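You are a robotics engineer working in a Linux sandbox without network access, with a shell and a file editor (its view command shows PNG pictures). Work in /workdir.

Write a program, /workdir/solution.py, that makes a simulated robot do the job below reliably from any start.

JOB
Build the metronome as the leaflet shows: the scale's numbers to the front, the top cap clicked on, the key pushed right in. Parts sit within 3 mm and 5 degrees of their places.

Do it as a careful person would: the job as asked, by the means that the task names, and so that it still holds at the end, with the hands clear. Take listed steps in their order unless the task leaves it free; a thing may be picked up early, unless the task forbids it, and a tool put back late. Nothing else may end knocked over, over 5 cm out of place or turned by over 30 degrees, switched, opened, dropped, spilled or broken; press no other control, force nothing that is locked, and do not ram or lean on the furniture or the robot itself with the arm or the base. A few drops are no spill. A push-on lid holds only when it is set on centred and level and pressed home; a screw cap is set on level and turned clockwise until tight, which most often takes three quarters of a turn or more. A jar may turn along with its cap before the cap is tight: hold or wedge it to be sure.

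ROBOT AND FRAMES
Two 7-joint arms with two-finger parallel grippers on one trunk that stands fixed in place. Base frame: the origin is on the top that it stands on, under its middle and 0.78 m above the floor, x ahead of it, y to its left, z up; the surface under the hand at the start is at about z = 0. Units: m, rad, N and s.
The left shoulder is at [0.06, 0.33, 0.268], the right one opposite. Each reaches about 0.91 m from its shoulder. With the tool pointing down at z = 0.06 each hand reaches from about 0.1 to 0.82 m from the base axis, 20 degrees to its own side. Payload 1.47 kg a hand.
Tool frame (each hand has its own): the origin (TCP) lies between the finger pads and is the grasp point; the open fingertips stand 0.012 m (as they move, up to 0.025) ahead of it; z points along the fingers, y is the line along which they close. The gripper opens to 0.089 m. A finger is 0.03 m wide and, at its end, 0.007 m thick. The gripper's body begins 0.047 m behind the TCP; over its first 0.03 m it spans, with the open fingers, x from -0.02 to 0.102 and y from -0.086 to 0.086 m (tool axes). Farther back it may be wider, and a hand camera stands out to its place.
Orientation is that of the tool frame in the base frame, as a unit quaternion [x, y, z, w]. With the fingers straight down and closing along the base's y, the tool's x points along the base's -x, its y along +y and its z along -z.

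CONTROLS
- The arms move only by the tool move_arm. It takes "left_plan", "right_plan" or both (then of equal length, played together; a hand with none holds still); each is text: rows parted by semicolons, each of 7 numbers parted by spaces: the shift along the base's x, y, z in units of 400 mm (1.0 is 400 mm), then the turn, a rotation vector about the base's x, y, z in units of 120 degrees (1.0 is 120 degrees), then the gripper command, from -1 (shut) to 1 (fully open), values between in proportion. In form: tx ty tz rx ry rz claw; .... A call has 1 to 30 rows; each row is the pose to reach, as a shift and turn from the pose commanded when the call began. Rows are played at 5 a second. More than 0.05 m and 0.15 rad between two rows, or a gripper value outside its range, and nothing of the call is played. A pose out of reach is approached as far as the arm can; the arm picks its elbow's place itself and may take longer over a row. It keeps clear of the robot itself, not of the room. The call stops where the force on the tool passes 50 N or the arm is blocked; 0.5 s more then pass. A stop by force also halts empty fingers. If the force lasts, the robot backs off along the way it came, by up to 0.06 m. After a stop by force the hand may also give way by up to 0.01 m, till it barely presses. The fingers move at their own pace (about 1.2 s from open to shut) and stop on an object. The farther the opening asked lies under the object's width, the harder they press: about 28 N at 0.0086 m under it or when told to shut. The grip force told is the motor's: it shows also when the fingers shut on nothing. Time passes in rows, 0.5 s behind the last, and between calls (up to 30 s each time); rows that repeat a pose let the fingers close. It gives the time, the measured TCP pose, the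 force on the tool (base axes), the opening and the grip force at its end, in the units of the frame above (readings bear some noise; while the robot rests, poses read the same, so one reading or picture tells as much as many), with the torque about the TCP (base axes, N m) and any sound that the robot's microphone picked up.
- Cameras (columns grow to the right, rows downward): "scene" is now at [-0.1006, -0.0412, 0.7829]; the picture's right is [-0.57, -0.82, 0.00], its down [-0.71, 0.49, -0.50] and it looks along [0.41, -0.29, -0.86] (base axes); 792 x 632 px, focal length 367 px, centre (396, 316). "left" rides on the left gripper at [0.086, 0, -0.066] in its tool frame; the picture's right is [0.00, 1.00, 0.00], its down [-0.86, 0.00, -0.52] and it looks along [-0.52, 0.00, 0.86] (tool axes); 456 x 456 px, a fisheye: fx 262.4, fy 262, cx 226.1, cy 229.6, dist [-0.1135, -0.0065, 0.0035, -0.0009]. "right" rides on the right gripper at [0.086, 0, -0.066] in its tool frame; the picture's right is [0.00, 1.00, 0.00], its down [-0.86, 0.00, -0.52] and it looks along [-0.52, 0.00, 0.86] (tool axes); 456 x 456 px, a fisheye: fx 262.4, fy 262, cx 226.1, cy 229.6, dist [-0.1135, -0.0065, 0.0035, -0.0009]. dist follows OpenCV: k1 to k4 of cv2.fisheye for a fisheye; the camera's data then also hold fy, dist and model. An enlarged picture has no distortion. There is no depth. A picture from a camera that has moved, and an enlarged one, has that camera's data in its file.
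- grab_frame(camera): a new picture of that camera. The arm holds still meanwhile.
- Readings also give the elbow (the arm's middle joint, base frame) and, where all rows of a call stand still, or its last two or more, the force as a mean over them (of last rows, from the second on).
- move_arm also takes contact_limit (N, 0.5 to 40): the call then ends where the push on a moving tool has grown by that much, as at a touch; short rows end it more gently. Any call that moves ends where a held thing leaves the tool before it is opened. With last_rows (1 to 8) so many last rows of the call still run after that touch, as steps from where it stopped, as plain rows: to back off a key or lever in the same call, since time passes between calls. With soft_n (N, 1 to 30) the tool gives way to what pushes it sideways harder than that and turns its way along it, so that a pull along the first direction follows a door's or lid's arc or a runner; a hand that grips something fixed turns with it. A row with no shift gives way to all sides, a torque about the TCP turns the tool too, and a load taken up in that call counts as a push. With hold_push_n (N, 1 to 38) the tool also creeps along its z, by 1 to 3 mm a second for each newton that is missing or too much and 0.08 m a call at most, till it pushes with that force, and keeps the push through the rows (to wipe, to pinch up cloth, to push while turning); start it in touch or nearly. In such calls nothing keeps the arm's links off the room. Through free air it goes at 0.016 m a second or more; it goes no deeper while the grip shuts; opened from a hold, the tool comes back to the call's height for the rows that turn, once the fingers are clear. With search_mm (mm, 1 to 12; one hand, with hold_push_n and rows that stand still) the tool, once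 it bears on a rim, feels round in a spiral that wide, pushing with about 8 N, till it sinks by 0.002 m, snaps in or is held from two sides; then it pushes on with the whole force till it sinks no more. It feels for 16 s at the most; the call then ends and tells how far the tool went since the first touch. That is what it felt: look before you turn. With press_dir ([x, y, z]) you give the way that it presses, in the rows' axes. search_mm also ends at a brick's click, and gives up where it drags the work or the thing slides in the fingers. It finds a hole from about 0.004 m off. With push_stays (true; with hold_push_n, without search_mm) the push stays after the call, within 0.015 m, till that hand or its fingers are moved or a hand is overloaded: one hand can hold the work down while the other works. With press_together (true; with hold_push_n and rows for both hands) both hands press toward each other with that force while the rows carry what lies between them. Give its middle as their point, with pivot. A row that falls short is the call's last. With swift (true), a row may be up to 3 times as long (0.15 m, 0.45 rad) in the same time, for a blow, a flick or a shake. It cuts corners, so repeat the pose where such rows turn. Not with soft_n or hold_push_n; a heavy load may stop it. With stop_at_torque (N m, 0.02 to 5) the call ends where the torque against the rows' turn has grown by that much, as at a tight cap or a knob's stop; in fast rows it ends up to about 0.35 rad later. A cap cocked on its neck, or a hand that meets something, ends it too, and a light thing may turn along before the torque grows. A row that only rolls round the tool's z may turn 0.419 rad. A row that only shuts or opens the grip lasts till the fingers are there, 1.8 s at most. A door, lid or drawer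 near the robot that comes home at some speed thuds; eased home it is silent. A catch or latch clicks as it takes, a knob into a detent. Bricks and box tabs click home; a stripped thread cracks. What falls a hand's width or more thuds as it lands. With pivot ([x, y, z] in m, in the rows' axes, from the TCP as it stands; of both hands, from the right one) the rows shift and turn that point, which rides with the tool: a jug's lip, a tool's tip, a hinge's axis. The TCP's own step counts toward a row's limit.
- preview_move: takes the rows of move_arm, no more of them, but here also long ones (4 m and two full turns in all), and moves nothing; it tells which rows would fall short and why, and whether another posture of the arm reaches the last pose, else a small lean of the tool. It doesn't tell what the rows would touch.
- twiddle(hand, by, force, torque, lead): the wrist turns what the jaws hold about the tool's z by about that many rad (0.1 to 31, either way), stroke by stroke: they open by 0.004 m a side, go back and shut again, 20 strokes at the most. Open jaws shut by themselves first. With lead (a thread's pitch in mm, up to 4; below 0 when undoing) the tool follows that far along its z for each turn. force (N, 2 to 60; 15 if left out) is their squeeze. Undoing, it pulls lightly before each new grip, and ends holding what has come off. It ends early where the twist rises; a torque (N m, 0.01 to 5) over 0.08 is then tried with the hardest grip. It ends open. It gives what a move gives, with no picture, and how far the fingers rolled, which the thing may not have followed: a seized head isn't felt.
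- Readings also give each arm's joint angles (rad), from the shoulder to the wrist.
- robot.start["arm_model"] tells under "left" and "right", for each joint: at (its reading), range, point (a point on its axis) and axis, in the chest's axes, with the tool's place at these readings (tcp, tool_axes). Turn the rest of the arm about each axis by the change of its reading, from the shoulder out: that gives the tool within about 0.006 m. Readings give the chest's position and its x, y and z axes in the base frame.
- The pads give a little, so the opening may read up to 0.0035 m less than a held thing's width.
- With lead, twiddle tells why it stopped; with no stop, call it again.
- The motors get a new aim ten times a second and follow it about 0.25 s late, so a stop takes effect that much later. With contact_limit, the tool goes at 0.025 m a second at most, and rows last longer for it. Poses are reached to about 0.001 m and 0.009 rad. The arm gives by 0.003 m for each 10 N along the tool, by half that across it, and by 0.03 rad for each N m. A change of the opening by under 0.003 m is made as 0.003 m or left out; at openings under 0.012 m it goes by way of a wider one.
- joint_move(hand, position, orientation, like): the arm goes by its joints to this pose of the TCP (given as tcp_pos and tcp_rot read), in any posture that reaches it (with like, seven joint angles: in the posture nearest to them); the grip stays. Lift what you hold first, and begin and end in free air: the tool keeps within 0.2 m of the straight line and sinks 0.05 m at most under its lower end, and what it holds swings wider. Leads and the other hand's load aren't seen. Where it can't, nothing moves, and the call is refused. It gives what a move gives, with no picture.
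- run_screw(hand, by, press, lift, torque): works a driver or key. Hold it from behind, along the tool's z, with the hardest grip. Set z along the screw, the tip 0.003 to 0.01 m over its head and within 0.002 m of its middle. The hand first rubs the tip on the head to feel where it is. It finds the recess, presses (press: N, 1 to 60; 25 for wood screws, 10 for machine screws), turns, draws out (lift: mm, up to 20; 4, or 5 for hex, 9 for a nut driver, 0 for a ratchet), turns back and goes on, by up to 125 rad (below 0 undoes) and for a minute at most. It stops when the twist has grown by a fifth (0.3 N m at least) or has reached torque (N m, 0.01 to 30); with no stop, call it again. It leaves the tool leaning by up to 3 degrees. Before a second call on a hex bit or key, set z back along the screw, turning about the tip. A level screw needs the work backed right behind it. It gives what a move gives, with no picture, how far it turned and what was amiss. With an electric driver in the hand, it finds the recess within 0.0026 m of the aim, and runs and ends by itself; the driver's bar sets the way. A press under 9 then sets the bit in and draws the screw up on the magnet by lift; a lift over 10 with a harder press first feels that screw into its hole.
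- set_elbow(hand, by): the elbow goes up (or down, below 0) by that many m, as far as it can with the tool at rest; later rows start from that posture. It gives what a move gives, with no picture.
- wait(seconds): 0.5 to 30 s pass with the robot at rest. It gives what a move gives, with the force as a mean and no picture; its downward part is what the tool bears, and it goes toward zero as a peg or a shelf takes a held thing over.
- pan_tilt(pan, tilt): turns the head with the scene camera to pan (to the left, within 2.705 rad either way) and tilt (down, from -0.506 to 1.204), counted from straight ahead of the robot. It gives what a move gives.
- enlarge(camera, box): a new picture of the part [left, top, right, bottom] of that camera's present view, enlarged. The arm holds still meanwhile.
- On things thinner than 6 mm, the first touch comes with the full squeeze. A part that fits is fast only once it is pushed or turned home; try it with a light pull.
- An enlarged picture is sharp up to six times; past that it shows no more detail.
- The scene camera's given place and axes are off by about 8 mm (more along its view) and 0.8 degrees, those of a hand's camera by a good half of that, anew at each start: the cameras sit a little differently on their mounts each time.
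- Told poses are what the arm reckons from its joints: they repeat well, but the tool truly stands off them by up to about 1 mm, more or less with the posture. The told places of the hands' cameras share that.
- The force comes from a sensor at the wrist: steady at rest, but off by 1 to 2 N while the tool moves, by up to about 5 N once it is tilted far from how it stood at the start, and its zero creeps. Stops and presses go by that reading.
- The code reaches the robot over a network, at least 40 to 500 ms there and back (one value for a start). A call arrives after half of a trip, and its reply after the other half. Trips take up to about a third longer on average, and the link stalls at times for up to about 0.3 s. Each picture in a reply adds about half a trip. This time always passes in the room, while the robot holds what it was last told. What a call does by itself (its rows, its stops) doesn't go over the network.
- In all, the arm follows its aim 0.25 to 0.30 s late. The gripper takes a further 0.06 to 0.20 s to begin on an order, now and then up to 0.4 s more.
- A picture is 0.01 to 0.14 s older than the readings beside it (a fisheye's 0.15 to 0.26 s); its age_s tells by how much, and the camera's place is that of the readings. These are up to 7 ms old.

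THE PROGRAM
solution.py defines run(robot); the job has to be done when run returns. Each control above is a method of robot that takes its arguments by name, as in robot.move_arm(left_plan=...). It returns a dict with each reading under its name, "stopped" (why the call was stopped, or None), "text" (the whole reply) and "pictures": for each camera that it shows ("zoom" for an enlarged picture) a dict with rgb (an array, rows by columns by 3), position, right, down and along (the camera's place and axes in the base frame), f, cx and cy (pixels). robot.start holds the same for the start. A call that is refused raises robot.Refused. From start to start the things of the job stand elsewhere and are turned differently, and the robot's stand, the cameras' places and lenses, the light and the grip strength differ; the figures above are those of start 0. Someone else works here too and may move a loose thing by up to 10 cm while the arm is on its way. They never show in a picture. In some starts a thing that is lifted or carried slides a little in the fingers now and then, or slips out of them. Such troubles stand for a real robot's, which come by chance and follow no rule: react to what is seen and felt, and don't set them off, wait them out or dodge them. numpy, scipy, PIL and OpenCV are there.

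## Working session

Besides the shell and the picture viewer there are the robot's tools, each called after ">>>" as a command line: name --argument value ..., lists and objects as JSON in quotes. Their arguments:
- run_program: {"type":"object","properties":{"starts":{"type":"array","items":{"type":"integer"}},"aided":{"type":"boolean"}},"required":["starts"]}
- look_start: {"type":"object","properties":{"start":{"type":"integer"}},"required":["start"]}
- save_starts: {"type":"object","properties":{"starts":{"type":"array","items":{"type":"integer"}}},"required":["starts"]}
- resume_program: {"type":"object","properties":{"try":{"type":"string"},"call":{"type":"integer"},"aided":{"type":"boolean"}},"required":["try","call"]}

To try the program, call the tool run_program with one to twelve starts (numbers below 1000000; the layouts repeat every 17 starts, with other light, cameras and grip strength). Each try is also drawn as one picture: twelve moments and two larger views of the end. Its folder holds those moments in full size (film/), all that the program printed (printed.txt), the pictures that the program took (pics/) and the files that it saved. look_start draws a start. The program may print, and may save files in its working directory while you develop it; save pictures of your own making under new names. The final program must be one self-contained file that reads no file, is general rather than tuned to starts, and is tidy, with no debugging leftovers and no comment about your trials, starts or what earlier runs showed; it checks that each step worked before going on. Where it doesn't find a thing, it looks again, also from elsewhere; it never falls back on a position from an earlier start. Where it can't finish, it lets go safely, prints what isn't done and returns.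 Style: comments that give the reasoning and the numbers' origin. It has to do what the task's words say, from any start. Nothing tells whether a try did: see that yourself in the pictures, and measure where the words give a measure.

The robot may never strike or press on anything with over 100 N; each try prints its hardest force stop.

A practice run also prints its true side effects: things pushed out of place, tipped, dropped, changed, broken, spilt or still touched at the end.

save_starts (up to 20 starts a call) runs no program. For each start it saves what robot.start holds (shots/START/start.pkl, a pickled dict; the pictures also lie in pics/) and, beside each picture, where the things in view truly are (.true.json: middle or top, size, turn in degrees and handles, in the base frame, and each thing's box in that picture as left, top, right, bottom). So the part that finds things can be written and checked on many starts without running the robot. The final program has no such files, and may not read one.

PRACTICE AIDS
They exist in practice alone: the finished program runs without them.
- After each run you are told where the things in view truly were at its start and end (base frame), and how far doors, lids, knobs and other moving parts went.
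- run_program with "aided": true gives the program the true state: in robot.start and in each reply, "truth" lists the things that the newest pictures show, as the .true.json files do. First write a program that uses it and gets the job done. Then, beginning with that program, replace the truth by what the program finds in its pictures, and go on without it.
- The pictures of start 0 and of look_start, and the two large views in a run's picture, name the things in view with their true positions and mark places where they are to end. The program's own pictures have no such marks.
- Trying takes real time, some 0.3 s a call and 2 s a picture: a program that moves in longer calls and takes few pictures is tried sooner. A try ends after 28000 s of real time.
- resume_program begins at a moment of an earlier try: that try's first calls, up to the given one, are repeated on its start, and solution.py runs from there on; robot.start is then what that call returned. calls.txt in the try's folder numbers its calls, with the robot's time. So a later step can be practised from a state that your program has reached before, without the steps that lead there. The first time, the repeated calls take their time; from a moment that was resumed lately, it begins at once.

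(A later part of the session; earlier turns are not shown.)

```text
truly, parts that move: desk calculator seven button slides from 0 (shut) to 3 (open) mm: -0 at the start, -0 to -0 on the way, -0 at the end; desk calculator eight button slides from 0 (shut) to 3 (open) mm: -0 at the start, -0 to -0 on the way, -0 at the end; desk calculator four button slides from 0 (shut) to 3 (open) mm: -0 at the start, -0 to -0 on the way, -0 at the end; desk calculator nine button slides from 0 (shut) to 3 (open) mm: -0 at the start, -0 to -0 on the way, -0 at the end; ultrasonic cleaner start button slides from 0 (shut) to 3 (open) mm: -0 at the start, -0 to -0 on the way, -0 at the end; ultrasonic cleaner lid turns from 0 (shut) to 100 (open) degrees: -0 at the start, -0 to -0 on the way, -0 at the end; desk calculator one button slides from 0 (shut) to 3 (open) mm: -0 at the start, -0 to -0 on the way, -0 at the end; desk calculator clear button slides from 0 (shut) to 3 (open) mm: -0 at the start, -0 to -0 on the way, -0 at the end
The metronome is built.

start 3019: the program ran to its end; ended at 864 s after 401 calls; force stops 0; side effects: none; picture: runs/069_start3019/film.png
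truly, at the start (base frame, m): clockwork movement middle [0.22, -0.185, 0.028], turned -82.0 degrees; tempo scale middle [0.309, -0.175, 0.083], turned -90.0 degrees; pendulum rod middle [0.302, -0.103, 0.086], turned -90.0 degrees; sliding weight middle [0.197, -0.021, 0.016], turned -98.0 degrees; pyramid case middle [0.27, -0.439, 0.1], turned 91.0 degrees; winding key middle [0.211, -0.601, 0.022], turned -90.0 degrees; top cap middle [0.278, -0.591, 0.022], turned 126.0 degrees; mug middle [0.588, -0.119, 0.588], turned -95.0 degrees; desk calculator seven button middle [0.549, -0.255, 0.561], slid to -0.0 (shut 0.0, open 0.003); desk calculator four button middle [0.55, -0.281, 0.561], slid to -0.0 (shut 0.0, open 0.003); desk calculator middle [0.588, -0.272, 0.549], turned 1.0 degrees; silver bangle middle [0.28, -0.82, 0.006], turned 0.0 degrees; bench lamp middle [0.501, 0.01, 0.228], turned -90.0 degrees; leaflet middle [0.45, -0.31, 0.154], turned -90.0 degrees; ultrasonic cleaner start button middle [0.407, -0.72, 0.048], slid to -0.0 (shut 0.0, open 0.003)
truly, at the end (base frame, m): clockwork movement middle [0.258, -0.308, 0.044], turned -92.0 degrees; tempo scale middle [0.256, -0.308, 0.127], turned -91.0 degrees; pendulum rod middle [0.24, -0.31, 0.115], turned -106.0 degrees; sliding weight middle [0.24, -0.31, 0.135], turned -159.0 degrees; pyramid case middle [0.259, -0.309, 0.116], turned -90.0 degrees; winding key middle [0.255, -0.352, 0.046], turned -91.0 degrees; top cap middle [0.246, -0.309, 0.219], turned -90.0 degrees; ultrasonic cleaner lid middle [0.497, -0.66, 0.124], turned to -0.0 degrees (shut 0.0, open 100.0); ultrasonic cleaner start button middle [0.407, -0.72, 0.048], slid to -0.0 (shut 0.0, open 0.003); ultrasonic cleaner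 middle [0.478, -0.66, 0.06], turned -90.0 degrees; leaflet middle [0.45, -0.31, 0.154], turned -90.0 degrees; metronome plinth middle [0.26, -0.309, 0.023], turned -90.0 degrees; battery tester middle [0.587, 0.052, 0.563], turned 5.0 degrees; project board middle [0.259, -0.31, 0.019], turned -90.0 degrees; battery tester contact spring middle [0.568, 0.022, 0.574], slid to -0.0 (shut 0.0, open 0.002); silver bangle middle [0.28, -0.82, 0.006], turned 0.0 degrees
truly, parts that move: desk calculator seven button slides from 0 (shut) to 3 (open) mm: -0 at the start, -0 to -0 on the way, -0 at the end; desk calculator four button slides from 0 (shut) to 3 (open) mm: -0 at the start, -0 to -0 on the way, -0 at the end; ultrasonic cleaner start button slides from 0 (shut) to 3 (open) mm: -0 at the start, -0 to -0 on the way, -0 at the end; ultrasonic cleaner lid turns from 0 (shut) to 100 (open) degrees: -0 at the start, -0 to -0 on the way, -0 at the end; bench lamp switch slides from 0 (shut) to 2 (open) mm: -0 at the start, -0 to -0 on the way, -0 at the end; battery tester contact spring slides from 0 (shut) to 2 (open) mm: -0 at the start, -0 to -0 on the way, -0 at the end
Trying again: the weight slipped out of the fingers.
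The metronome is built.

start 3020: the program ran to its end; ended at 784 s after 436 calls; force stops 0; side effects: none; picture: runs/069_start3020/film.png
truly, at the start (base frame, m): clockwork movement middle [0.22, -0.135, 0.028], turned -82.0 degrees; tempo scale middle [0.309, -0.125, 0.083], turned -90.0 degrees; pendulum rod middle [0.302, -0.053, 0.086], turned -90.0 degrees; sliding weight middle [0.231, -0.041, 0.016], turned 40.0 degrees; pyramid case middle [0.264, -0.396, 0.1], turned -177.0 degrees; winding key middle [0.211, -0.551, 0.022], turned -90.0 degrees; top cap middle [0.31, -0.546, 0.022], turned 47.0 degrees; mug middle [0.588, -0.069, 0.588], turned -95.0 degrees; silver bangle middle [0.28, -0.77, 0.006], turned 0.0 degrees; desk calculator middle [0.598, -0.227, 0.549], turned 7.0 degrees; denim patch middle [0.263, -0.946, 0.001], its own corners [[0.198, -1.015, 0.001], [0.326, -1.008, 0.005], [0.325, -0.881, 0.001], [0.197, -0.887, 0.001]], 100% lying open; bench lamp middle [0.501, 0.06, 0.228], turned -90.0 degrees; running medal middle [0.36, -0.78, 0.003], turned 0.0 degrees; ultrasonic cleaner start button middle [0.407, -0.67, 0.048], slid to -0.0 (shut 0.0, open 0.003); leaflet middle [0.45, -0.26, 0.154], turned -90.0 degrees
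truly, at the end (base frame, m): clockwork movement middle [0.258, -0.259, 0.044], turned -92.0 degrees; tempo scale middle [0.256, -0.259, 0.127], turned -92.0 degrees; pendulum rod middle [0.239, -0.26, 0.115], turned -105.0 degrees; sliding weight middle [0.239, -0.262, 0.135], turned -7.0 degrees; pyramid case middle [0.26, -0.258, 0.116], turned -90.0 degrees; winding key middle [0.254, -0.303, 0.047], turned -92.0 degrees; top cap middle [0.247, -0.258, 0.219], turned 89.0 degrees; ultrasonic cleaner lid middle [0.497, -0.61, 0.124], turned to -0.0 degrees (shut 0.0, open 100.0); ultrasonic cleaner start button middle [0.407, -0.67, 0.048], slid to -0.0 (shut 0.0, open 0.003); ultrasonic cleaner middle [0.478, -0.61, 0.06], turned -90.0 degrees; leaflet middle [0.45, -0.26, 0.154], turned -90.0 degrees; metronome plinth middle [0.26, -0.26, 0.023], turned -90.0 degrees; battery tester contact spring middle [0.569, 0.08, 0.574], slid to -0.0 (shut 0.0, open 0.002); project board middle [0.259, -0.26, 0.019], turned -90.0 degrees; battery tester middle [0.591, 0.108, 0.563], turned -1.0 degrees; cell phone middle [0.591, 0.084, 0.545], turned -83.0 degrees
truly, parts that move: ultrasonic cleaner start button slides from 0 (shut) to 3 (open) mm: -0 at the start, -0 to -0 on the way, -0 at the end; ultrasonic cleaner lid turns from 0 (shut) to 100 (open) degrees: -0 at the start, -0 to -0 on the way, -0 at the end; sewing machine presser foot lever slides from 0 (shut) to 16 (open) mm: 0 at the start, 0 to 0 on the way, 0 at the end; bench lamp switch slides from 0 (shut) to 2 (open) mm: -0 at the start, -0 to -0 on the way, -0 at the end; battery tester contact spring slides from 0 (shut) to 2 (open) mm: -0 at the start, -0 to -0 on the way, -0 at the end
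The metronome is built.

start 3021: the program ran to its end; ended at 638 s after 345 calls; force stops 0; side effects: none; picture: runs/069_start3021/film.png
truly, at the start (base frame, m): clockwork movement middle [0.2, -0.106, 0.028], turned 147.0 degrees; tempo scale middle [0.309, -0.175, 0.083], turned -90.0 degrees; pendulum rod middle [0.302, -0.103, 0.086], turned -90.0 degrees; sliding weight middle [0.196, -0.03, 0.016], turned 44.0 degrees; pyramid case middle [0.2, -0.471, 0.1], turned -93.0 degrees; winding key middle [0.211, -0.601, 0.022], turned -90.0 degrees; top cap middle [0.321, -0.59, 0.022], turned 154.0 degrees; rechargeable battery middle [0.533, 0.142, 0.547], turned -59.0 degrees; mug middle [0.588, -0.119, 0.588], turned -95.0 degrees; desk calculator seven button middle [0.552, -0.255, 0.561], slid to -0.0 (shut 0.0, open 0.003); desk calculator eight button middle [0.578, -0.255, 0.561], slid to -0.0 (shut 0.0, open 0.003); silver bangle middle [0.28, -0.82, 0.006], turned 0.0 degrees; desk calculator four button middle [0.552, -0.281, 0.561], slid to -0.0 (shut 0.0, open 0.003); desk calculator middle [0.591, -0.272, 0.549], turned 2.0 degrees; desk calculator nine button middle [0.604, -0.254, 0.561], slid to -0.0 (shut 0.0, open 0.003); desk calculator five button middle [0.578, -0.281, 0.561], slid to -0.0 (shut 0.0, open 0.003)
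truly, at the end (base frame, m): clockwork movement middle [0.258, -0.309, 0.044], turned -92.0 degrees; tempo scale middle [0.256, -0.309, 0.127], turned -92.0 degrees; pendulum rod middle [0.24, -0.31, 0.115], turned -106.0 degrees; sliding weight middle [0.24, -0.311, 0.135], turned -24.0 degrees; pyramid case middle [0.259, -0.309, 0.116], turned -90.0 degrees; winding key middle [0.255, -0.353, 0.046], turned -91.0 degrees; top cap middle [0.246, -0.309, 0.219], turned -90.0 degrees; rechargeable battery middle [0.533, 0.142, 0.547], turned -59.0 degrees; ultrasonic cleaner lid middle [0.497, -0.66, 0.124], turned to -0.0 degrees (shut 0.0, open 100.0); ultrasonic cleaner start button middle [0.407, -0.72, 0.048], slid to -0.0 (shut 0.0, open 0.003); ultrasonic cleaner middle [0.478, -0.66, 0.06], turned -90.0 degrees; rechargeable battery middle [0.602, 0.133, 0.547], turned -116.0 degrees; leaflet middle [0.45, -0.31, 0.154], turned -90.0 degrees; metronome plinth middle [0.26, -0.31, 0.023], turned -90.0 degrees; project board middle [0.259, -0.31, 0.019], turned -90.0 degrees; silver bangle middle [0.28, -0.82, 0.006], turned 0.0 degrees
truly, parts that move: desk calculator seven button slides from 0 (shut) to 3 (open) mm: -0 at the start, -0 to -0 on the way, -0 at the end; desk calculator eight button slides from 0 (shut) to 3 (open) mm: -0 at the start, -0 to -0 on the way, -0 at the end; desk calculator four button slides from 0 (shut) to 3 (open) mm: -0 at the start, -0 to -0 on the way, -0 at the end; desk calculator nine button slides from 0 (shut) to 3 (open) mm: -0 at the start, -0 to -0 on the way, -0 at the end; desk calculator five button slides from 0 (shut) to 3 (open) mm: -0 at the start, -0 to -0 on the way, -0 at the end; ultrasonic cleaner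 start button slides from 0 (shut) to 3 (open) mm: -0 at the start, -0 to -0 on the way, -0 at the end; desk calculator one button slides from 0 (shut) to 3 (open) mm: -0 at the start, -0 to -0 on the way, -0 at the end; ultrasonic cleaner lid turns from 0 (shut) to 100 (open) degrees: -0 at the start, -0 to -0 on the way, -0 at the end
Trying again: the movement slipped out of the fingers.
The metronome is built.

start 3022: the program ran to its end; ended at 862 s after 399 calls; force stops 0; side effects: none; picture: runs/069_start3022/film.png
truly, at the start (base frame, m): clockwork movement middle [0.23, -0.041, 0.028], turned 107.0 degrees; tempo scale middle [0.309, -0.175, 0.083], turned -90.0 degrees; pendulum rod middle [0.302, -0.103, 0.086], turned -90.0 degrees; sliding weight middle [0.258, -0.207, 0.016], turned -30.0 degrees; pyramid case middle [0.272, -0.485, 0.1], turned -96.0 degrees; winding key middle [0.212, -0.601, 0.022], turned -90.0 degrees; top cap middle [0.297, -0.595, 0.022], turned -90.0 degrees; mug middle [0.588, -0.119, 0.588], turned -95.0 degrees; desk calculator seven button middle [0.553, -0.264, 0.561], slid to -0.0 (shut 0.0, open 0.003); desk calculator eight button middle [0.579, -0.26, 0.561], slid to -0.0 (shut 0.0, open 0.003); silver bangle middle [0.28, -0.82, 0.006], turned 0.0 degrees; desk calculator four button middle [0.558, -0.29, 0.561], slid to -0.0 (shut 0.0, open 0.003); desk calculator nine button middle [0.604, -0.255, 0.561], slid to -0.0 (shut 0.0, open 0.003); desk calculator middle [0.595, -0.275, 0.549], turned 10.0 degrees; desk calculator five button middle [0.583, -0.285, 0.561], slid to -0.0 (shut 0.0, open 0.003); desk calculator one button middle [0.562, -0.315, 0.561], slid to -0.0 (shut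 0.0, open 0.003)
truly, at the end (base frame, m): clockwork movement middle [0.258, -0.308, 0.044], turned -92.0 degrees; tempo scale middle [0.255, -0.308, 0.127], turned -91.0 degrees; pendulum rod middle [0.238, -0.309, 0.115], turned -105.0 degrees; sliding weight middle [0.238, -0.309, 0.135], turned -70.0 degrees; pyramid case middle [0.258, -0.308, 0.116], turned -90.0 degrees; winding key middle [0.255, -0.352, 0.046], turned -90.0 degrees; top cap middle [0.246, -0.308, 0.219], turned -90.0 degrees; ultrasonic cleaner lid middle [0.497, -0.66, 0.124], turned to -0.0 degrees (shut 0.0, open 100.0); ultrasonic cleaner start button middle [0.407, -0.72, 0.048], slid to -0.0 (shut 0.0, open 0.003); ultrasonic cleaner middle [0.478, -0.66, 0.06], turned -90.0 degrees; leaflet middle [0.45, -0.31, 0.154], turned -90.0 degrees; metronome plinth middle [0.26, -0.309, 0.023], turned -90.0 degrees; battery tester middle [0.581, 0.069, 0.563], turned 4.0 degrees; cell phone middle [0.583, 0.045, 0.545], turned -78.0 degrees; project board middle [0.259, -0.31, 0.019], turned -90.0 degrees; silver bangle middle [0.28, -0.82, 0.006], turned 0.0 degrees
truly, parts that move: desk calculator seven button slides from 0 (shut) to 3 (open) mm: -0 at the start, -0 to -0 on the way, -0 at the end; desk calculator eight button slides from 0 (shut) to 3 (open) mm: -0 at the start, -0 to -0 on the way, -0 at the end; desk calculator four button slides from 0 (shut) to 3 (open) mm: -0 at the start, -0 to -0 on the way, -0 at the end; desk calculator nine button slides from 0 (shut) to 3 (open) mm: -0 at the start, -0 to -0 on the way, -0 at the end; desk calculator five button slides from 0 (shut) to 3 (open) mm: -0 at the start, -0 to -0 on the way, -0 at the end; desk calculator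 one button slides from 0 (shut) to 3 (open) mm: -0 at the start, -0 to -0 on the way, -0 at the end; ultrasonic cleaner start button slides from 0 (shut) to 3 (open) mm: -0 at the start, -0 to -0 on the way, -0 at the end; ultrasonic cleaner lid turns from 0 (shut) to 100 (open) degrees: -0 at the start, -0 to -0 on the way, -0 at the end
The metronome is built.

start 3023: the program ran to its end; ended at 710 s after 369 calls; force stops 0; side effects: none; picture: runs/069_start3023/film.png
truly, at the start (base frame, m): clockwork movement middle [0.258, -0.187, 0.028], turned -6.0 degrees; tempo scale middle [0.309, -0.175, 0.083], turned -90.0 degrees; pendulum rod middle [0.302, -0.103, 0.086], turned -90.0 degrees; sliding weight middle [0.26, -0.127, 0.016], turned -98.0 degrees; pyramid case middle [0.222, -0.452, 0.1], turned 78.0 degrees; winding key middle [0.211, -0.601, 0.022], turned -90.0 degrees; top cap middle [0.286, -0.592, 0.022], turned -72.0 degrees; mug middle [0.588, -0.119, 0.588], turned -95.0 degrees; desk calculator seven button middle [0.542, -0.258, 0.561], slid to -0.0 (shut 0.0, open 0.003); rechargeable battery middle [0.598, 0.147, 0.547], turned -82.0 degrees; desk calculator eight button middle [0.568, -0.256, 0.561], slid to -0.0 (shut 0.0, open 0.003); desk calculator four button middle [0.544, -0.284, 0.561], slid to -0.0 (shut 0.0, open 0.003); desk calculator middle [0.582, -0.273, 0.549], turned 4.0 degrees; desk calculator nine button middle [0.594, -0.254, 0.561], slid to -0.0 (shut 0.0, open 0.003); desk calculator five button middle [0.57, -0.282, 0.561], slid to -0.0 (shut 0.0, open 0.003); desk calculator one button middle [0.546, -0.31, 0.561], slid to -0.0 (shut 0.0, open 0.003)
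truly, at the end (base frame, m): clockwork movement middle [0.258, -0.308, 0.044], turned -92.0 degrees; tempo scale middle [0.256, -0.308, 0.127], turned -93.0 degrees; pendulum rod middle [0.24, -0.31, 0.115], turned -106.0 degrees; sliding weight middle [0.24, -0.311, 0.135], turned -129.0 degrees; pyramid case middle [0.258, -0.31, 0.116], turned -90.0 degrees; winding key middle [0.255, -0.352, 0.047], turned -91.0 degrees; top cap middle [0.246, -0.31, 0.219], turned -90.0 degrees; ultrasonic cleaner lid middle [0.497, -0.66, 0.124], turned to -0.0 degrees (shut 0.0, open 100.0); ultrasonic cleaner start button middle [0.407, -0.72, 0.048], slid to -0.0 (shut 0.0, open 0.003); rechargeable battery middle [0.598, 0.147, 0.547], turned -82.0 degrees; ultrasonic cleaner middle [0.478, -0.66, 0.06], turned -90.0 degrees; leaflet middle [0.45, -0.31, 0.154], turned -90.0 degrees; metronome plinth middle [0.26, -0.309, 0.023], turned -90.0 degrees; battery tester middle [0.577, 0.051, 0.563], turned 8.0 degrees; project board middle [0.259, -0.31, 0.019], turned -90.0 degrees; cell phone middle [0.58, 0.027, 0.545], turned -75.0 degrees
truly, parts that move: desk calculator seven button slides from 0 (shut) to 3 (open) mm: -0 at the start, -0 to -0 on the way, -0 at the end; desk calculator eight button slides from 0 (shut) to 3 (open) mm: -0 at the start, -0 to -0 on the way, -0 at the end; desk calculator four button slides from 0 (shut) to 3 (open) mm: -0 at the start, -0 to -0 on the way, -0 at the end; desk calculator nine button slides from 0 (shut) to 3 (open) mm: -0 at the start, -0 to -0 on the way, -0 at the end; desk calculator five button slides from 0 (shut) to 3 (open) mm: -0 at the start, -0 to -0 on the way, -0 at the end; desk calculator one button slides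 from 0 (shut) to 3 (open) mm: -0 at the start, -0 to -0 on the way, -0 at the end; ultrasonic cleaner start button slides from 0 (shut) to 3 (open) mm: -0 at the start, -0 to -0 on the way, -0 at the end; ultrasonic cleaner lid turns from 0 (shut) to 100 (open) degrees: -0 at the start, -0 to -0 on the way, -0 at the end
The metronome is built.
```

```bash
cd /workdir && cmp solution.py dev/final_d.py && echo same; ls; ls -d runs/* 2>/dev/null | tail -3; cat dev/n.sh; wc -l src/*
```

```text
same
dev
pics
runs
shots
solution.py
src
src_016
src_019
src_022
src_023
src_027
src_030
src_036
src_038
src_039
src_049
src_050
src_062
src_068
start0
runs/069_start3021
runs/069_start3022
runs/069_start3023
# usage: n.sh run [from-pattern]
sed -n "/${2:-.}/,\$p" /workdir/runs/$1/notes.txt | grep -v 'force on the tool changed' | cut -c1-220
   109 src/a_geom.py
   114 src/b_arm.py
   103 src/c_shape.py
   337 src/d_parts.py
   259 src/e_vision.py
    53 src/f_camera.py
   393 src/g_bench.py
   368 src/h_eyes.py
   448 src/j_job.py
  2184 total
```

```bash
cd /workdir && grep -n "stopped on its way" -B30 -A10 src/b_arm.py | head -150
```

```text
(no output)
```

```bash
cd /workdir && cat src/b_arm.py src/g_bench.py
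```

```text
# ----------------------------------------------------------------------- arm

FULL_OPENING = 0.089
ROW_SHIFT, ROW_TURN = 0.4, 120 * DEG        # the units of a row


def finger_reach(opening):
    """How far the fingertips stand ahead of the TCP at this opening.

    The fingers swing on 55 mm links, which stand straight at an opening of
    18 mm: that gives the stated 12 mm when open and 25 mm at the most.
    """
    return np.sqrt(0.055 ** 2 - (opening / 2 - 0.009) ** 2) - 0.030


def rows_between(start, goal, step=0.035, swing=0.0):
    """Evenly spaced poses up to goal. swing tells about how far the yaw changes."""
    swing = wrap(yaw_of(goal) - yaw_of(start), middle=swing)
    tip = turn_of(inv(turn(z=swing) @ start) @ goal)
    way = place_of(goal) - place_of(start)
    # A row may turn by 0.15 rad at the most.
    count = int(np.ceil(max(norm(way) / step, (abs(swing) + norm(tip)) / 0.14, 1)))
    return [moved_to(turn(z=swing * share) @ start @ turn(*tip * share),
                     place_of(start) + way * share)
            for share in np.arange(1, count + 1) / count]


class Arm:
    """One arm: turns absolute poses into rows and keeps the last readings."""

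    def __init__(self, robot, side):
        self.robot, self.side = robot, side
        self.model = robot.start["arm_model"][side]
        self.heard = ""
        self.read(robot.start)
        self.aim = self.pose
        self.asked = FULL_OPENING

    def read(self, reply):
        self.reply = reply
        self.heard += reply.get("heard") or ""
        self.pose = shift(*reply[self.side + "_tcp_pos"])
        self.pose[:3, :3] = Rotation.from_quat(reply[self.side + "_tcp_rot"]).as_matrix()
        self.force = np.array(reply[self.side + "_force"])
        self.opening = reply[self.side + "_opening"]
        self.joints = np.array(reply[self.side + "_joint angles"])
        self.elbow = np.array(reply[self.side + "_elbow"])

    def wound_yaw(self):
        """The hand's yaw, counted on past a half turn as the wrist is wound.

        With the last joint at zero the camera faces away from the shoulder.
        """
        outward = place_of(self.pose) - self.model["point"][0]
        middle = np.arctan2(outward[1], outward[0]) + self.model["axis"][6][2] * self.joints[6]
        return wrap(yaw_of(self.aim), middle=middle)

    def play(self, poses, **options):
        """Plays the poses as rows. Returns why they stopped, or None."""
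        poses = list(poses)
        while poses:
            rows, last = [], None
            while poses and len(rows) < 30:
                spin = turn_of(poses[0] @ inv(self.aim))
                if norm(spin) > 2.9:        # a rotation vector flips at a half turn
                    break
                last = poses.pop(0)
                step = place_of(last) - place_of(self.aim)
                row = [*step / ROW_SHIFT, *spin / ROW_TURN, 2 * self.asked / FULL_OPENING - 1]
                rows.append(" ".join("%.6f" % number for number in row))
            try:
                self.read(self.robot.move_arm(**{self.side + "_plan": "; ".join(rows)}, **options))
            except self.robot.Refused as refusal:
                return "refused: %s" % refusal
            # Well past the stated accuracy and the arm's give under the present force.
            slack = 5 * MM + 0.6 * MM * norm(self.force)
            short = ("out of reach" in self.reply["text"]
                     or norm(place_of(last) - place_of(self.pose)) > slack)
            if "lies on the row's line" in (self.reply["stopped"] or ""):
                way = unit(place_of(last) - place_of(self.aim))
                self.aim = shift(*way * (way @ (place_of(self.pose) - place_of(last)))) @ last
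                return self.reply["stopped"]
            if self.reply["stopped"] or short:
                self.aim = self.pose
                return self.reply["stopped"] or "fell short"
            self.aim = last
        return None

    def move(self, goal, step=0.035, rest=0, **options):
        """Goes straight to goal and stays there for rest rows."""
        return self.play(rows_between(self.aim, goal, step) + [goal] * rest, **options)

    def trim(self):
        """In free air, takes the aim half way to the measured pose.

        Rows count from the robot's own aim, which a stop changes by an untold mm or two.
        """
        off = inv(self.aim) @ self.pose
        self.aim = self.aim @ nudge(np.r_[place_of(off), turn_of(off)] / 2)

    def raise_elbow(self):
        with suppress(self.robot.Refused):      # it may be as high as it goes
            self.read(self.robot.set_elbow(hand=self.side, by=0.2))
        note("elbow", self.elbow / MM, self.joints)

    def set_opening(self, opening):
        """Sets the opening that the next rows ask for."""
        self.asked = min(opening, FULL_OPENING)

    def grip(self, opening):
        self.set_opening(opening)
        return self.play([self.aim] * 3)


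# --------------------------------------------------------------------- bench

CLEAR = 10 * MM         # kept from all things on the way: rows cut corners by a few mm
TIGHT = 2 * MM          # the least room that the hand is lowered into: twice its error
MOST_LEAN = 66 * DEG    # of the hand: any further, and its cable socket would touch the mat


class Bench:
    """What stands where: for keeping the hand clear and telling what hides what."""

    def __init__(self, robot):
        self.shoulder = np.add(robot.start["chest position"],
                               robot.start["arm_model"]["right"]["point"][0])
        # The arm keeps its hand 80 mm from the axes of the arms' columns and of the head's post.
        self.trunk, (x, y, z) = Shape().barrel((0, 0, 0), (0, 0, 800), 80), self.shoulder / MM
        for side in (y, -y):
            self.trunk.barrel((x, side, 0), (x, side, z + 50), 80)
        self.kit = make_kit()
        self.fittings, self.surroundings = fittings_shape(), surroundings_shape()
        self.board = None

    def __getitem__(self, name):
        return next(part for part in self.kit if part.name == name)

    def loose(self):
        return [part for part in self.kit if not part.fitted]

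    def put(self, part, pose):
        """Gives the part a new pose. What is fitted on it goes along."""
        for other in self.kit:
            if other.base is part and other.fitted and part.pose is not None:
                self.put(other, pose @ inv(part.pose) @ other.pose)
        part.pose = pose

    def in_holder(self, part, pose):
        """Whether the part is in its holder at this pose, either way up."""
        return (part.holder is not None and np.sin(tilt_of(pose)) < 10 * DEG
                and norm(apply(self.board @ part.holder - pose, part.middle)) < 8 * MM)

    def things(self, *without):
        return [(self.fittings, self.board)] + [(part.shape, part.pose) for part in self.kit
                                                if part.pose is not None and part not in without]

    def gap(self, points, enough, *without):
        """How far the points are from the nearest thing, up to enough."""
        for shape, pose in [(self.surroundings, self.board), (self.trunk, np.eye(4)), *self.things(*without)]:
            enough = shape.gap(apply(inv(pose), points), enough)
        return enough

    def rest_yaw(self, tool):
        """The yaw at which the wrist is unwound there: the camera faces away from the shoulder."""
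        outward = place_of(tool) - self.shoulder
        return 0.8 * np.arctan2(outward[1], outward[0])

    def winding(self, tool):
        """How far the wrist is wound. Wound far to the right, the elbow swings toward the head."""
        return wrap(yaw_of(tool) - self.rest_yaw(tool), middle=20 * DEG)

    def spare_reach(self, tool):
        """By how much the arm could fold further at this pose.

        The wrist joint lies 0.247 m behind the TCP and 0.076 m aside, toward the
        shoulder. The elbow's stop keeps it 0.134 m from there.
        """
        shoulder = apply(inv(tool), self.shoulder)
        return np.hypot(norm(shoulder[:2]) - 0.076, shoulder[2] + 0.247) - 0.134

    def height(self, points):
        """How far the lowest of the points is over the board or, beside it, the table."""
        over_board = (np.abs(apply(inv(self.board), points)[:, :2]) < np.add(BOARD_HALF, TIGHT)).all(axis=1)
        return (points[:, 2] - BOARD_TOP * over_board).min()

    def floor(self, point):
        """The height of the table, the mat or the plinth under the point."""
        on_plinth = np.abs(apply(inv(self["plinth"].pose), point)[:2]).max() < PLINTH_HALF
        return point[2] - self.height(point[None]) + PLINTH_TOP * on_plinth

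    def gaps(self, part, pose):
        """How far the part would be from the mat, from the holders, from the plinth and from each other part."""
        points = apply(pose, part.shape.points())
        return [self.height(points)] + [shape.gap(apply(inv(there), points), CLEAR)
                                        for shape, there in self.things(part)]

    def bears(self, part, pose):
        """Whether the part could rest at this pose: it touches something, and is not sunk in what is solid."""
        gaps = self.gaps(part, pose)
        return self.in_holder(part, pose) or min(gaps) < 4 * MM and min(gaps[:3]) > -3 * MM

    def landing(self, part, pose):
        """Where the part would come down, were it let go at this pose."""
        while min(self.gaps(part, pose)) > MM:
            pose = shift(z=-2 * MM) @ pose
        return pose

    def room_for(self, part, grip, pose):
        """The open hand's clearance at the part, were it there, and on its way up."""
        tool = pose @ grip.pose
        if np.pi - tilt_of(tool) > MOST_LEAN or min(
                self.spare_reach(shift(z=rise) @ tool) for rise in (0, 0.05, 0.1)) < 8 * MM:
            return 0.0
        skin = apply(tool, hand_skin(grip.opening)) + (0, 0, 4.5 * MM * grip.low)
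        # The mat's height is known better than the things' places, so room over it counts double.
        gap = min(2 * self.height(skin) - TIGHT, CLEAR)
        # A leaning hand must not end up under the lamp.
        for rise in (0, 0.015, 0.03, 0.05) + (0.12, 0.2) * grip.makeshift:
            if gap > TIGHT:
                gap = self.gap(skin + (0, 0, rise), gap, part)
        return gap

    def takes(self, part, pose, grips):
        """Yields the ways to take the part at pose: their worth, the grip and the twin pose."""
        for grip in grips:
            for twin in part.twins:
                room = self.room_for(part, grip, pose @ twin)
                if room > TIGHT:
                    # Room counts most, then a sure grip, then an unwound wrist.
                    ends = [pose @ twin] + [part.goal(roll=-grip.roll)] * (not grip.makeshift)
                    wound = sum(self.winding(end @ grip.pose) ** 2 for end in ends)
                    # On a fallen part both fingers should reach down alike, with the wrist well up.
                    _, uneven, down = np.abs((pose @ twin @ grip.pose)[2, :3])
                    awkward = (10 * uneven + 2 * max(0.7 - down, 0)) * grip.makeshift
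                    yield min(room, 6 * MM) / MM - grip.rank - wound / 6 - awkward, grip, pose @ twin

    def free_places(self, part, rests):
        """Poses on the mat where the part could lie well apart, the nearest first."""
        places = [self.board @ shift(x, y) for x in (-0.04, -0.01, 0.02) for y in np.arange(-0.3, 0.31, 0.04)]
        for place in sorted(places, key=lambda place: norm(place_of(place) - apply(part.pose, part.middle))):
            for pose in [place @ spin @ rest for rest in rests for spin in spins(12)]:
                on_board = np.abs(apply(inv(self.board) @ pose, part.shape.corners)[:, :2]) < BOARD_HALF
                if on_board.all() and self.gap(apply(pose, part.shape.points()), 2 * CLEAR, part) > 1.5 * CLEAR:
                    yield pose

    def tipped(self, part, grip, place):
        """The pose in which the part is let go at the place.

        Where the hand would lean by over 45 degrees, a squat part is set on its edge
        and drops the rest of the way: they all right themselves from 50 degrees.
        """
        fingers = (place @ grip.pose)[:3, 2]
        excess = np.arccos(np.clip(-fingers[2], -1, 1)) - 45 * DEG
        if part.holder is not None or tilt_of(place) > DEG or excess < DEG:
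            return place
        spin = turn(*unit(np.cross(fingers, (0, 0, -1))) * min(excess, 50 * DEG)) @ moved_to(place, (0, 0, 0))
        return shift(*apply(place, part.middle * (1, 1, 0))) @ part.resting(spin)

    def plan(self, part):
        """The part's next move: the grip, its twin pose, and the place to take it to (None: its seat).

        The search goes backward from the seat: first to places where it stands
        upright, then to places where it lies, and can be taken for those. It
        returns None if the fingers can't get round the part.
        """
        seated = part.at_seat()
        leads = {grip: None for grip in part.grips if not grip.makeshift and self.room_for(
            part, grip, part.goal(roll=part.next_roll() if seated else -grip.roll)) > TIGHT}
        takes = [take[1:] for take in sorted(self.takes(part, part.pose, leads if seated else part.grips),
                                             key=lambda take: -take[0])]
        for grip, pose in takes:
            if grip in leads and (not seated or norm(turn_of(inv(part.goal()) @ pose)) < 12 * DEG):
                return grip, pose, None
        upright = ([self.board @ part.holder @ spin for spin in spins(max(len(part.twins), 2))]
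                   if part.holder_shape else self.free_places(part, part.rests[:1]))
        rests = [rest @ spin for rest in part.rests for spin in spins(2 if part.name == "scale" else 1)]
        lying = [self.free_places(part, rests) for _ in range(2)]
        for places in [upright, *lying] if takes and not seated else ():
            onward = list(leads)
            for place in places:
                if any(worth + grip.rank * (grip.makeshift or grip.low) > 4
                       for worth, grip, _ in self.takes(part, place, onward)):
                    for grip in set(part.grips) - set(leads):
                        if self.room_for(part, grip, self.tipped(part, grip, place)) > 2 * TIGHT:
                            leads[grip] = self.tipped(part, grip, place)
                if any(grip in leads for grip, _ in takes[:3]) and not part.holder_shape:
                    break
            for grip, pose in takes:
                if grip in leads:
                    return grip, pose, leads[grip]
        return None

    def plan_rake(self, part):
        """How the shut fingertips can push a low part to where it has more room: their pose, and the shift."""
        skin, floor = hand_skin(0), max(part.corners()[:, 2].min(), BOARD_TOP) + MM
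        half = part.length * max(0.5 - 0.01 / part.size, 0)
        pushes = [(spot, spin[:3, 0] * far) for spin in spins(8) for far in (0.03, 0.06)
                  for spot in apply(part.pose, part.middle + np.linspace(-half, half, 5))
                  if abs(apply(inv(self.board), spot + spin[:3, 0] * far)[0]) < 0.06
                  and part.corners()[:, 2].max() < 0.07 and not part.at_seat()]
        pushes.sort(key=lambda push: -self.gap(sum(push) + ((0, 0, 0), (0, 0, 0.06)), 0.06, part))

        def free(tool, *without):
            return all(self.spare_reach(pose) > 8 * MM and self.gap(apply(pose, skin), CLEAR, *without) > TIGHT
                       for pose in (shift(z=rise) @ tool for rise in (1.2 * MM, 0.02, 0.04, 0.15)))

        for spot, way in pushes[:40]:
            for lean in (0, -25, 25):
                for back in np.outer((0.013, 0.02, 0.03, 0.045), unit(way)):
                    tips = np.r_[(spot - back)[:2], floor] / MM
                    for grip in grips_at(tips, 0, (0, 90, -90, 45, -45, 135, 180), (lean,), (15 * np.sign(lean),)):
                        if free(grip.pose) and all(free(shift(*step) @ grip.pose, part)
                                                   for step in np.linspace(back + way, 0, 8)):
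                            return grip.pose, back + way
        part.tries += 3         # a new look seldom changes that
        raise Trouble("the hand can't get at the %s" % part.name)


class Hand:
    """The working hand: goes round things, and keeps track of what it holds."""

    def __init__(self, robot, bench):
        self.arm, self.bench = Arm(robot, "right"), bench
        self.part = None        # the part in the fingers
        self.grip = None        # the grip on it
        self.width = None       # the opening on it
        self.source = None      # where it was taken
        self.taken = None       # its pose in the tool's frame as it was taken
        self.hold = None        # and as it was last seen
        self.caution = {}       # once it has met something on its way, it goes under a force limit

    def route(self, goal, room=CLEAR):
        """Rows that lead round or over things to goal with that much room, no higher than they must."""
        bench, start = self.bench, self.arm.aim
        swing = bench.rest_yaw(goal) + bench.winding(goal) - self.arm.wound_yaw()
        if self.part:
            skin = np.vstack([hand_skin(self.width), apply(self.hold, self.part.shape.points())])
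        else:
            skin = np.vstack([hand_skin(self.arm.opening), hand_skin(self.arm.asked)])

        def gap(pose):
            points = apply(pose, skin)
            return bench.gap(points, min(CLEAR, bench.height(points)), self.part)

        ends, known = [(end[:2, 3], gap(end)) for end in (start, goal)], {}

        def clear(pose):
            """Close to an end of the way, it may be as tight as it is there."""
            least = min(there + norm(pose[:2, 3] - place) / 4 for place, there in ends)
            return bench.spare_reach(pose) > 2 * MM and gap(pose) > min(least, room) - 1.5 * MM

        def passable(first, last, by):
            key = (first.tobytes(), last.tobytes())
            if key not in known:
                poses = rows_between(first, last, 0.012, by)
                known[key] = all(map(clear, poses[::-5] + poses))
            return known[key]

        plumb = [hand_pose((0, 0, 0), yaw_of(end)) for end in (start, goal)]

        def legs(stop, out, back):
            first, last = at_height(start, out), at_height(goal, back)
            if stop is None:
                return [(start, first, 0), (first, last, swing), (last, goal, 0)]
            top = max(out, back)
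            corners = [start, first] + [moved_to(end, (*stop, height)) for end, height in (
                (start, out), (start, top), (plumb[0], top), (plumb[1], top), (goal, top), (goal, back))]
            corners += [last, goal]
            return list(zip(corners, corners[1:], (0, 0, 0, 0, swing, 0, 0, 0, 0)))

        def cost(way):
            """Height counts double: a part that slips should not fall far."""
            return len(way) * 0.007 + sum(norm((a - b)[:3, 3] * (1, 1, 2)) for a, b, _ in way)

        # The wrist turns on the way or, where there is no room for that, at a stop.
        stops = [None, start[:2, 3], goal[:2, 3]] + [
            apply(bench.board, (x, y, 0))[:2] for x, end in ((-0.03, 0.3), (0.03, 0.15))
            for y in np.arange(-end, end + 0.01, 0.1)]
        heights = [end[2, 3] + rise for end in (start, goal)
                   for rise in (0, 0.015, 0.03, 0.06, 0.1, 0.15, 0.22, 0.3)]
        for way in sorted((legs(stop, out, back) for stop in stops
                           for out in heights for back in heights), key=cost):
            if all(passable(*leg) for leg in way[-1:] + way):
                return [pose for first, last, by in way if by or not np.allclose(first, last)
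                        for pose in rows_between(first, last, 2.5 * room, by) + [last]]
        if room == CLEAR:       # shorter rows cut corners less, and so get by with less room
            return self.route(goal, CLEAR / 2)
        raise Trouble("there is no clear way for the hand")

    def play(self, poses, **options):
        """Plays rows; returns whether they all ran. Raises if the part is lost."""
        stopped = self.arm.play(poses, **options)
        note("stop", stopped) if stopped else None
        if self.part:
            self.part.pose = self.arm.pose @ self.hold
            if "left the tool" in (stopped or "") or self.arm.opening < self.width / 2:
                part, self.part = self.part, None
                part.last_held, part.pose = part.pose, None
                raise Trouble("the %s slipped out of the fingers" % part.name)
        return not stopped

    def travel(self, goal):
        self.arm.trim()
        rows = self.route(goal) + [goal]
        while rows:
            # The elbow may drift toward the head's post, 0.28 m to the left, or, quickly from
            # right over the shoulder, toward the lamp, ahead and to the left.
            ahead, left, _ = self.arm.elbow - self.bench.shoulder
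            if left > (0.04 if ahead > 0.04 else 0.21):
                self.arm.raise_elbow()
            count = 5 if left > (-0.1 if ahead > -0.03 else 0.12) else 15
            if not self.play(rows[:count], **self.caution):
                if self.arm.reply["stopped"]:
                    self.caution = {"contact_limit": 10}
                raise Trouble("the arm was stopped on its way")
            rows = rows[count:]
        note("aim", inv(self.arm.aim) @ self.arm.pose) if norm(place_of(self.arm.aim) - place_of(self.arm.pose)) > 1.5 * MM else None

    def slide(self, goal, step=0.012, rest=0, **options):
        """Goes straight to goal; returns whether it got there."""
        return self.play(rows_between(self.arm.aim, goal, step) + [goal] * rest, **options)

    def slide_by(self, way, step=0.012, rest=0, **options):
        return self.slide(shift(*way) @ self.arm.aim, step, rest, **options)

    def close_on(self, part, grip):
        self.arm.grip(0.0)
        part.dead_ends = []
        # The pads give by up to 3.5 mm.
        if not max(grip.width - 4 * MM, grip.width / 3) < self.arm.opening < grip.width + 3 * MM:
            part.doubts += 2
            raise Trouble("the fingers shut to %.1f mm on the %s" % (self.arm.opening / MM, part.name))
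        self.part, self.grip, self.width, self.source = part, grip, self.arm.opening, part.pose
        self.taken = self.hold = inv(self.arm.pose) @ part.pose

    def open(self, opening):
        self.part = None
        self.arm.grip(opening)

    def draw_off(self):
        """Opens the empty fingers a little and rises to where they can open fully."""
        self.open(max(self.arm.opening + 0.006, 0.02))
        skin = apply(self.arm.aim, hand_skin(FULL_OPENING))
        rise = max(np.arange(0.03, 0.13, 0.015), key=lambda rise: self.bench.gap(skin + (0, 0, rise), CLEAR))
        self.slide_by((0, 0, rise), 0.005, contact_limit=8)


class Helper:
    """The left hand: it watches from the side, and keeps the loose plinth from sliding away from the key."""

    # Rolled by 35 degrees, its camera sees the plinth, the hand clears the case,
    # and the shut fingers meet the plinth's side with an edge.
    ROLLED = turn(x=-35 * DEG) @ hand_pose((0, 0, 0), np.pi)

    def __init__(self, robot):
        self.arm, self.trail, self.touching = Arm(robot, "left"), [], False
        self.way = self.free = None

    def park(self):
        """Out of the right arm's way, passing in front of the lamp.

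        The hand may start close by the lamp's shade, 0.39 m ahead, or even partly
        under it. So it first feels its way out on the level. If it is behind the
        shade, the arm passes on the shade's left, and that is where it goes first.
        """
        x, y, z = place_of(self.arm.aim)
        y += 0.16 * (x > 0.42)
        for place in ((x, y, z), (0.24, y, z)):
            if self.arm.move(moved_to(self.arm.aim, place), 0.005, contact_limit=4):
                raise Trouble("the left hand met something on its way")
        self.arm.set_opening(0)
        for place in ((0.24, y, 0.46), (0.26, 0.26, 0.48)):
            if self.arm.move(moved_to(self.arm.aim, place)):
                raise Trouble("the left arm was stopped on its way")

    def watch(self, board):
        self.arm.move(board @ shift(0, 0.52, 0.44) @ self.ROLLED, rest=4)
        note("watch", self.arm.joints, np.array(self.arm.reply["left_elbow"]) / MM)

    def set_against(self, plinth):
        near = plinth @ shift(0, 0.078, 0.008) @ self.ROLLED @ shift(z=-finger_reach(0))
        for pose in (moved_to(self.arm.aim, (0.23, 0.1, 0.3)), shift(-0.05, 0.03, 0.1) @ near, near):
            self.trail.append(self.arm.aim)
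            if self.arm.move(pose, 0.025, rest=2):
                raise Trouble("the left arm was stopped on its way")
        self.trail.append(near)
        self.way, self.free = -plinth[:3, 1], self.arm.force
        if not self.arm.move(shift(*0.02 * self.way) @ near, 0.7 * MM, contact_limit=2.5):
            raise Trouble("the left hand found no plinth")
        self.touching = True

    def push_back(self, push, reply):
        """Takes up two thirds of the key's push; the plinth's friction on the mat holds the rest."""
        if self.touching:
            self.arm.read(reply)
            missing = 0.67 * push - (self.free - self.arm.force) @ self.way
            if abs(missing) > 1.5:
                self.arm.move(shift(*0.3 * MM * missing * self.way) @ self.arm.aim)
            note("back", push, missing, (self.free - self.arm.force) @ self.way, self.arm.pose[1, 3] / MM)

    def withdraw(self):
        self.touching = False
        while self.trail:
            self.arm.move(self.trail.pop(), 0.025, rest=1)
```

```bash
cd /workdir && for s in 3013 3016 3017; do echo == $s; ls runs/069_start$s; cat runs/069_start$s/printed.txt; done
```

```text
== 3013
calls.txt
film
film.png
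pics
printed.txt
solution.py
Trying again: the movement is not where it was.
Trying again: the arm was stopped on its way.
The metronome is built.
== 3016
calls.txt
film
film.png
pics
printed.txt
solution.py
Trying again: the arm was stopped on its way.
The metronome is built.
== 3017
calls.txt
film
film.png
pics
printed.txt
solution.py
Trying again: the weight slipped out of the fingers.
Trying again: the hand can't get at the weight.
Trying again: the arm was stopped on its way.
Trying again: the weight slipped out of the fingers.
Trying again: the weight slipped out of the fingers.
The metronome is built.
```

```bash
cd /workdir && cat dev/rows.py; cat dev/x_peek.py; cut -c1-200 runs/069_start3016/calls.txt | head -20; wc -l runs/069_start301[367]/calls.txt; grep -n "set_elbow" runs/069_start30*/calls.txt | cut -c1-140
```

```text
# usage: rows.py run from to [name]: pose, force, opening and stop of each call
exec(open('/workdir/dev/lab.py').read())
L=pickle.load(open(f'/workdir/runs/{sys.argv[1]}/log.pkl','rb'))
for i in range(int(sys.argv[2]),int(sys.argv[3])+1):
    n,k,o=L[i]
    if 'refused' in o: print(i,o); continue
    T=[(t['centre'],t['yaw'],t.get('tilt')) for t in o.get('truth',[]) if len(sys.argv)>4 and sys.argv[4] in t['name']]
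    print(i,n[:4],np.array(o['right_tcp_pos'])/MM,o['right_force'],'o%.1f'%(o['right_opening']/MM),(o.get('stopped') or '')[:60],o.get('heard') or '',*T[:1]) if 'right_tcp_pos' in o else print(i,n,*T[:1])
def run(robot):
    s=robot.start
    print({k:s[k] for k in s if k.endswith(('tcp_pos','tcp_rot','_force','elbow','opening','torque'))}, s.get('stopped'))
    seen={}
    for c in ('right','left'):
        for t in robot.grab_frame(camera=c).get('truth') or []:
            seen[t['name']]=t
    for n in ('pyramid case','top cap','metronome plinth','winding key','project board','clockwork movement'):
        if n in seen: print(n,seen[n]['centre'],seen[n].get('yaw'))
1 1.0 s move_arm
2 7.8 s move_arm
3 8.9 s move_arm
4 10.3 s move_arm
5 12.7 s move_arm
6 15.3 s move_arm
7 18.4 s move_arm
8 18.7 s enlarge
9 28.0 s move_arm
10 30.2 s move_arm
11 30.4 s enlarge
12 33.5 s move_arm
13 33.8 s enlarge
14 37.4 s move_arm
15 37.6 s enlarge
16 41.8 s move_arm
17 42.1 s enlarge
18 46.4 s move_arm
19 46.7 s enlarge
20 49.8 s move_arm
  478 runs/069_start3013/calls.txt
  423 runs/069_start3016/calls.txt
  688 runs/069_start3017/calls.txt
 1589 total
runs/069_start3022/calls.txt:82:82 208.1 s set_elbow
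```

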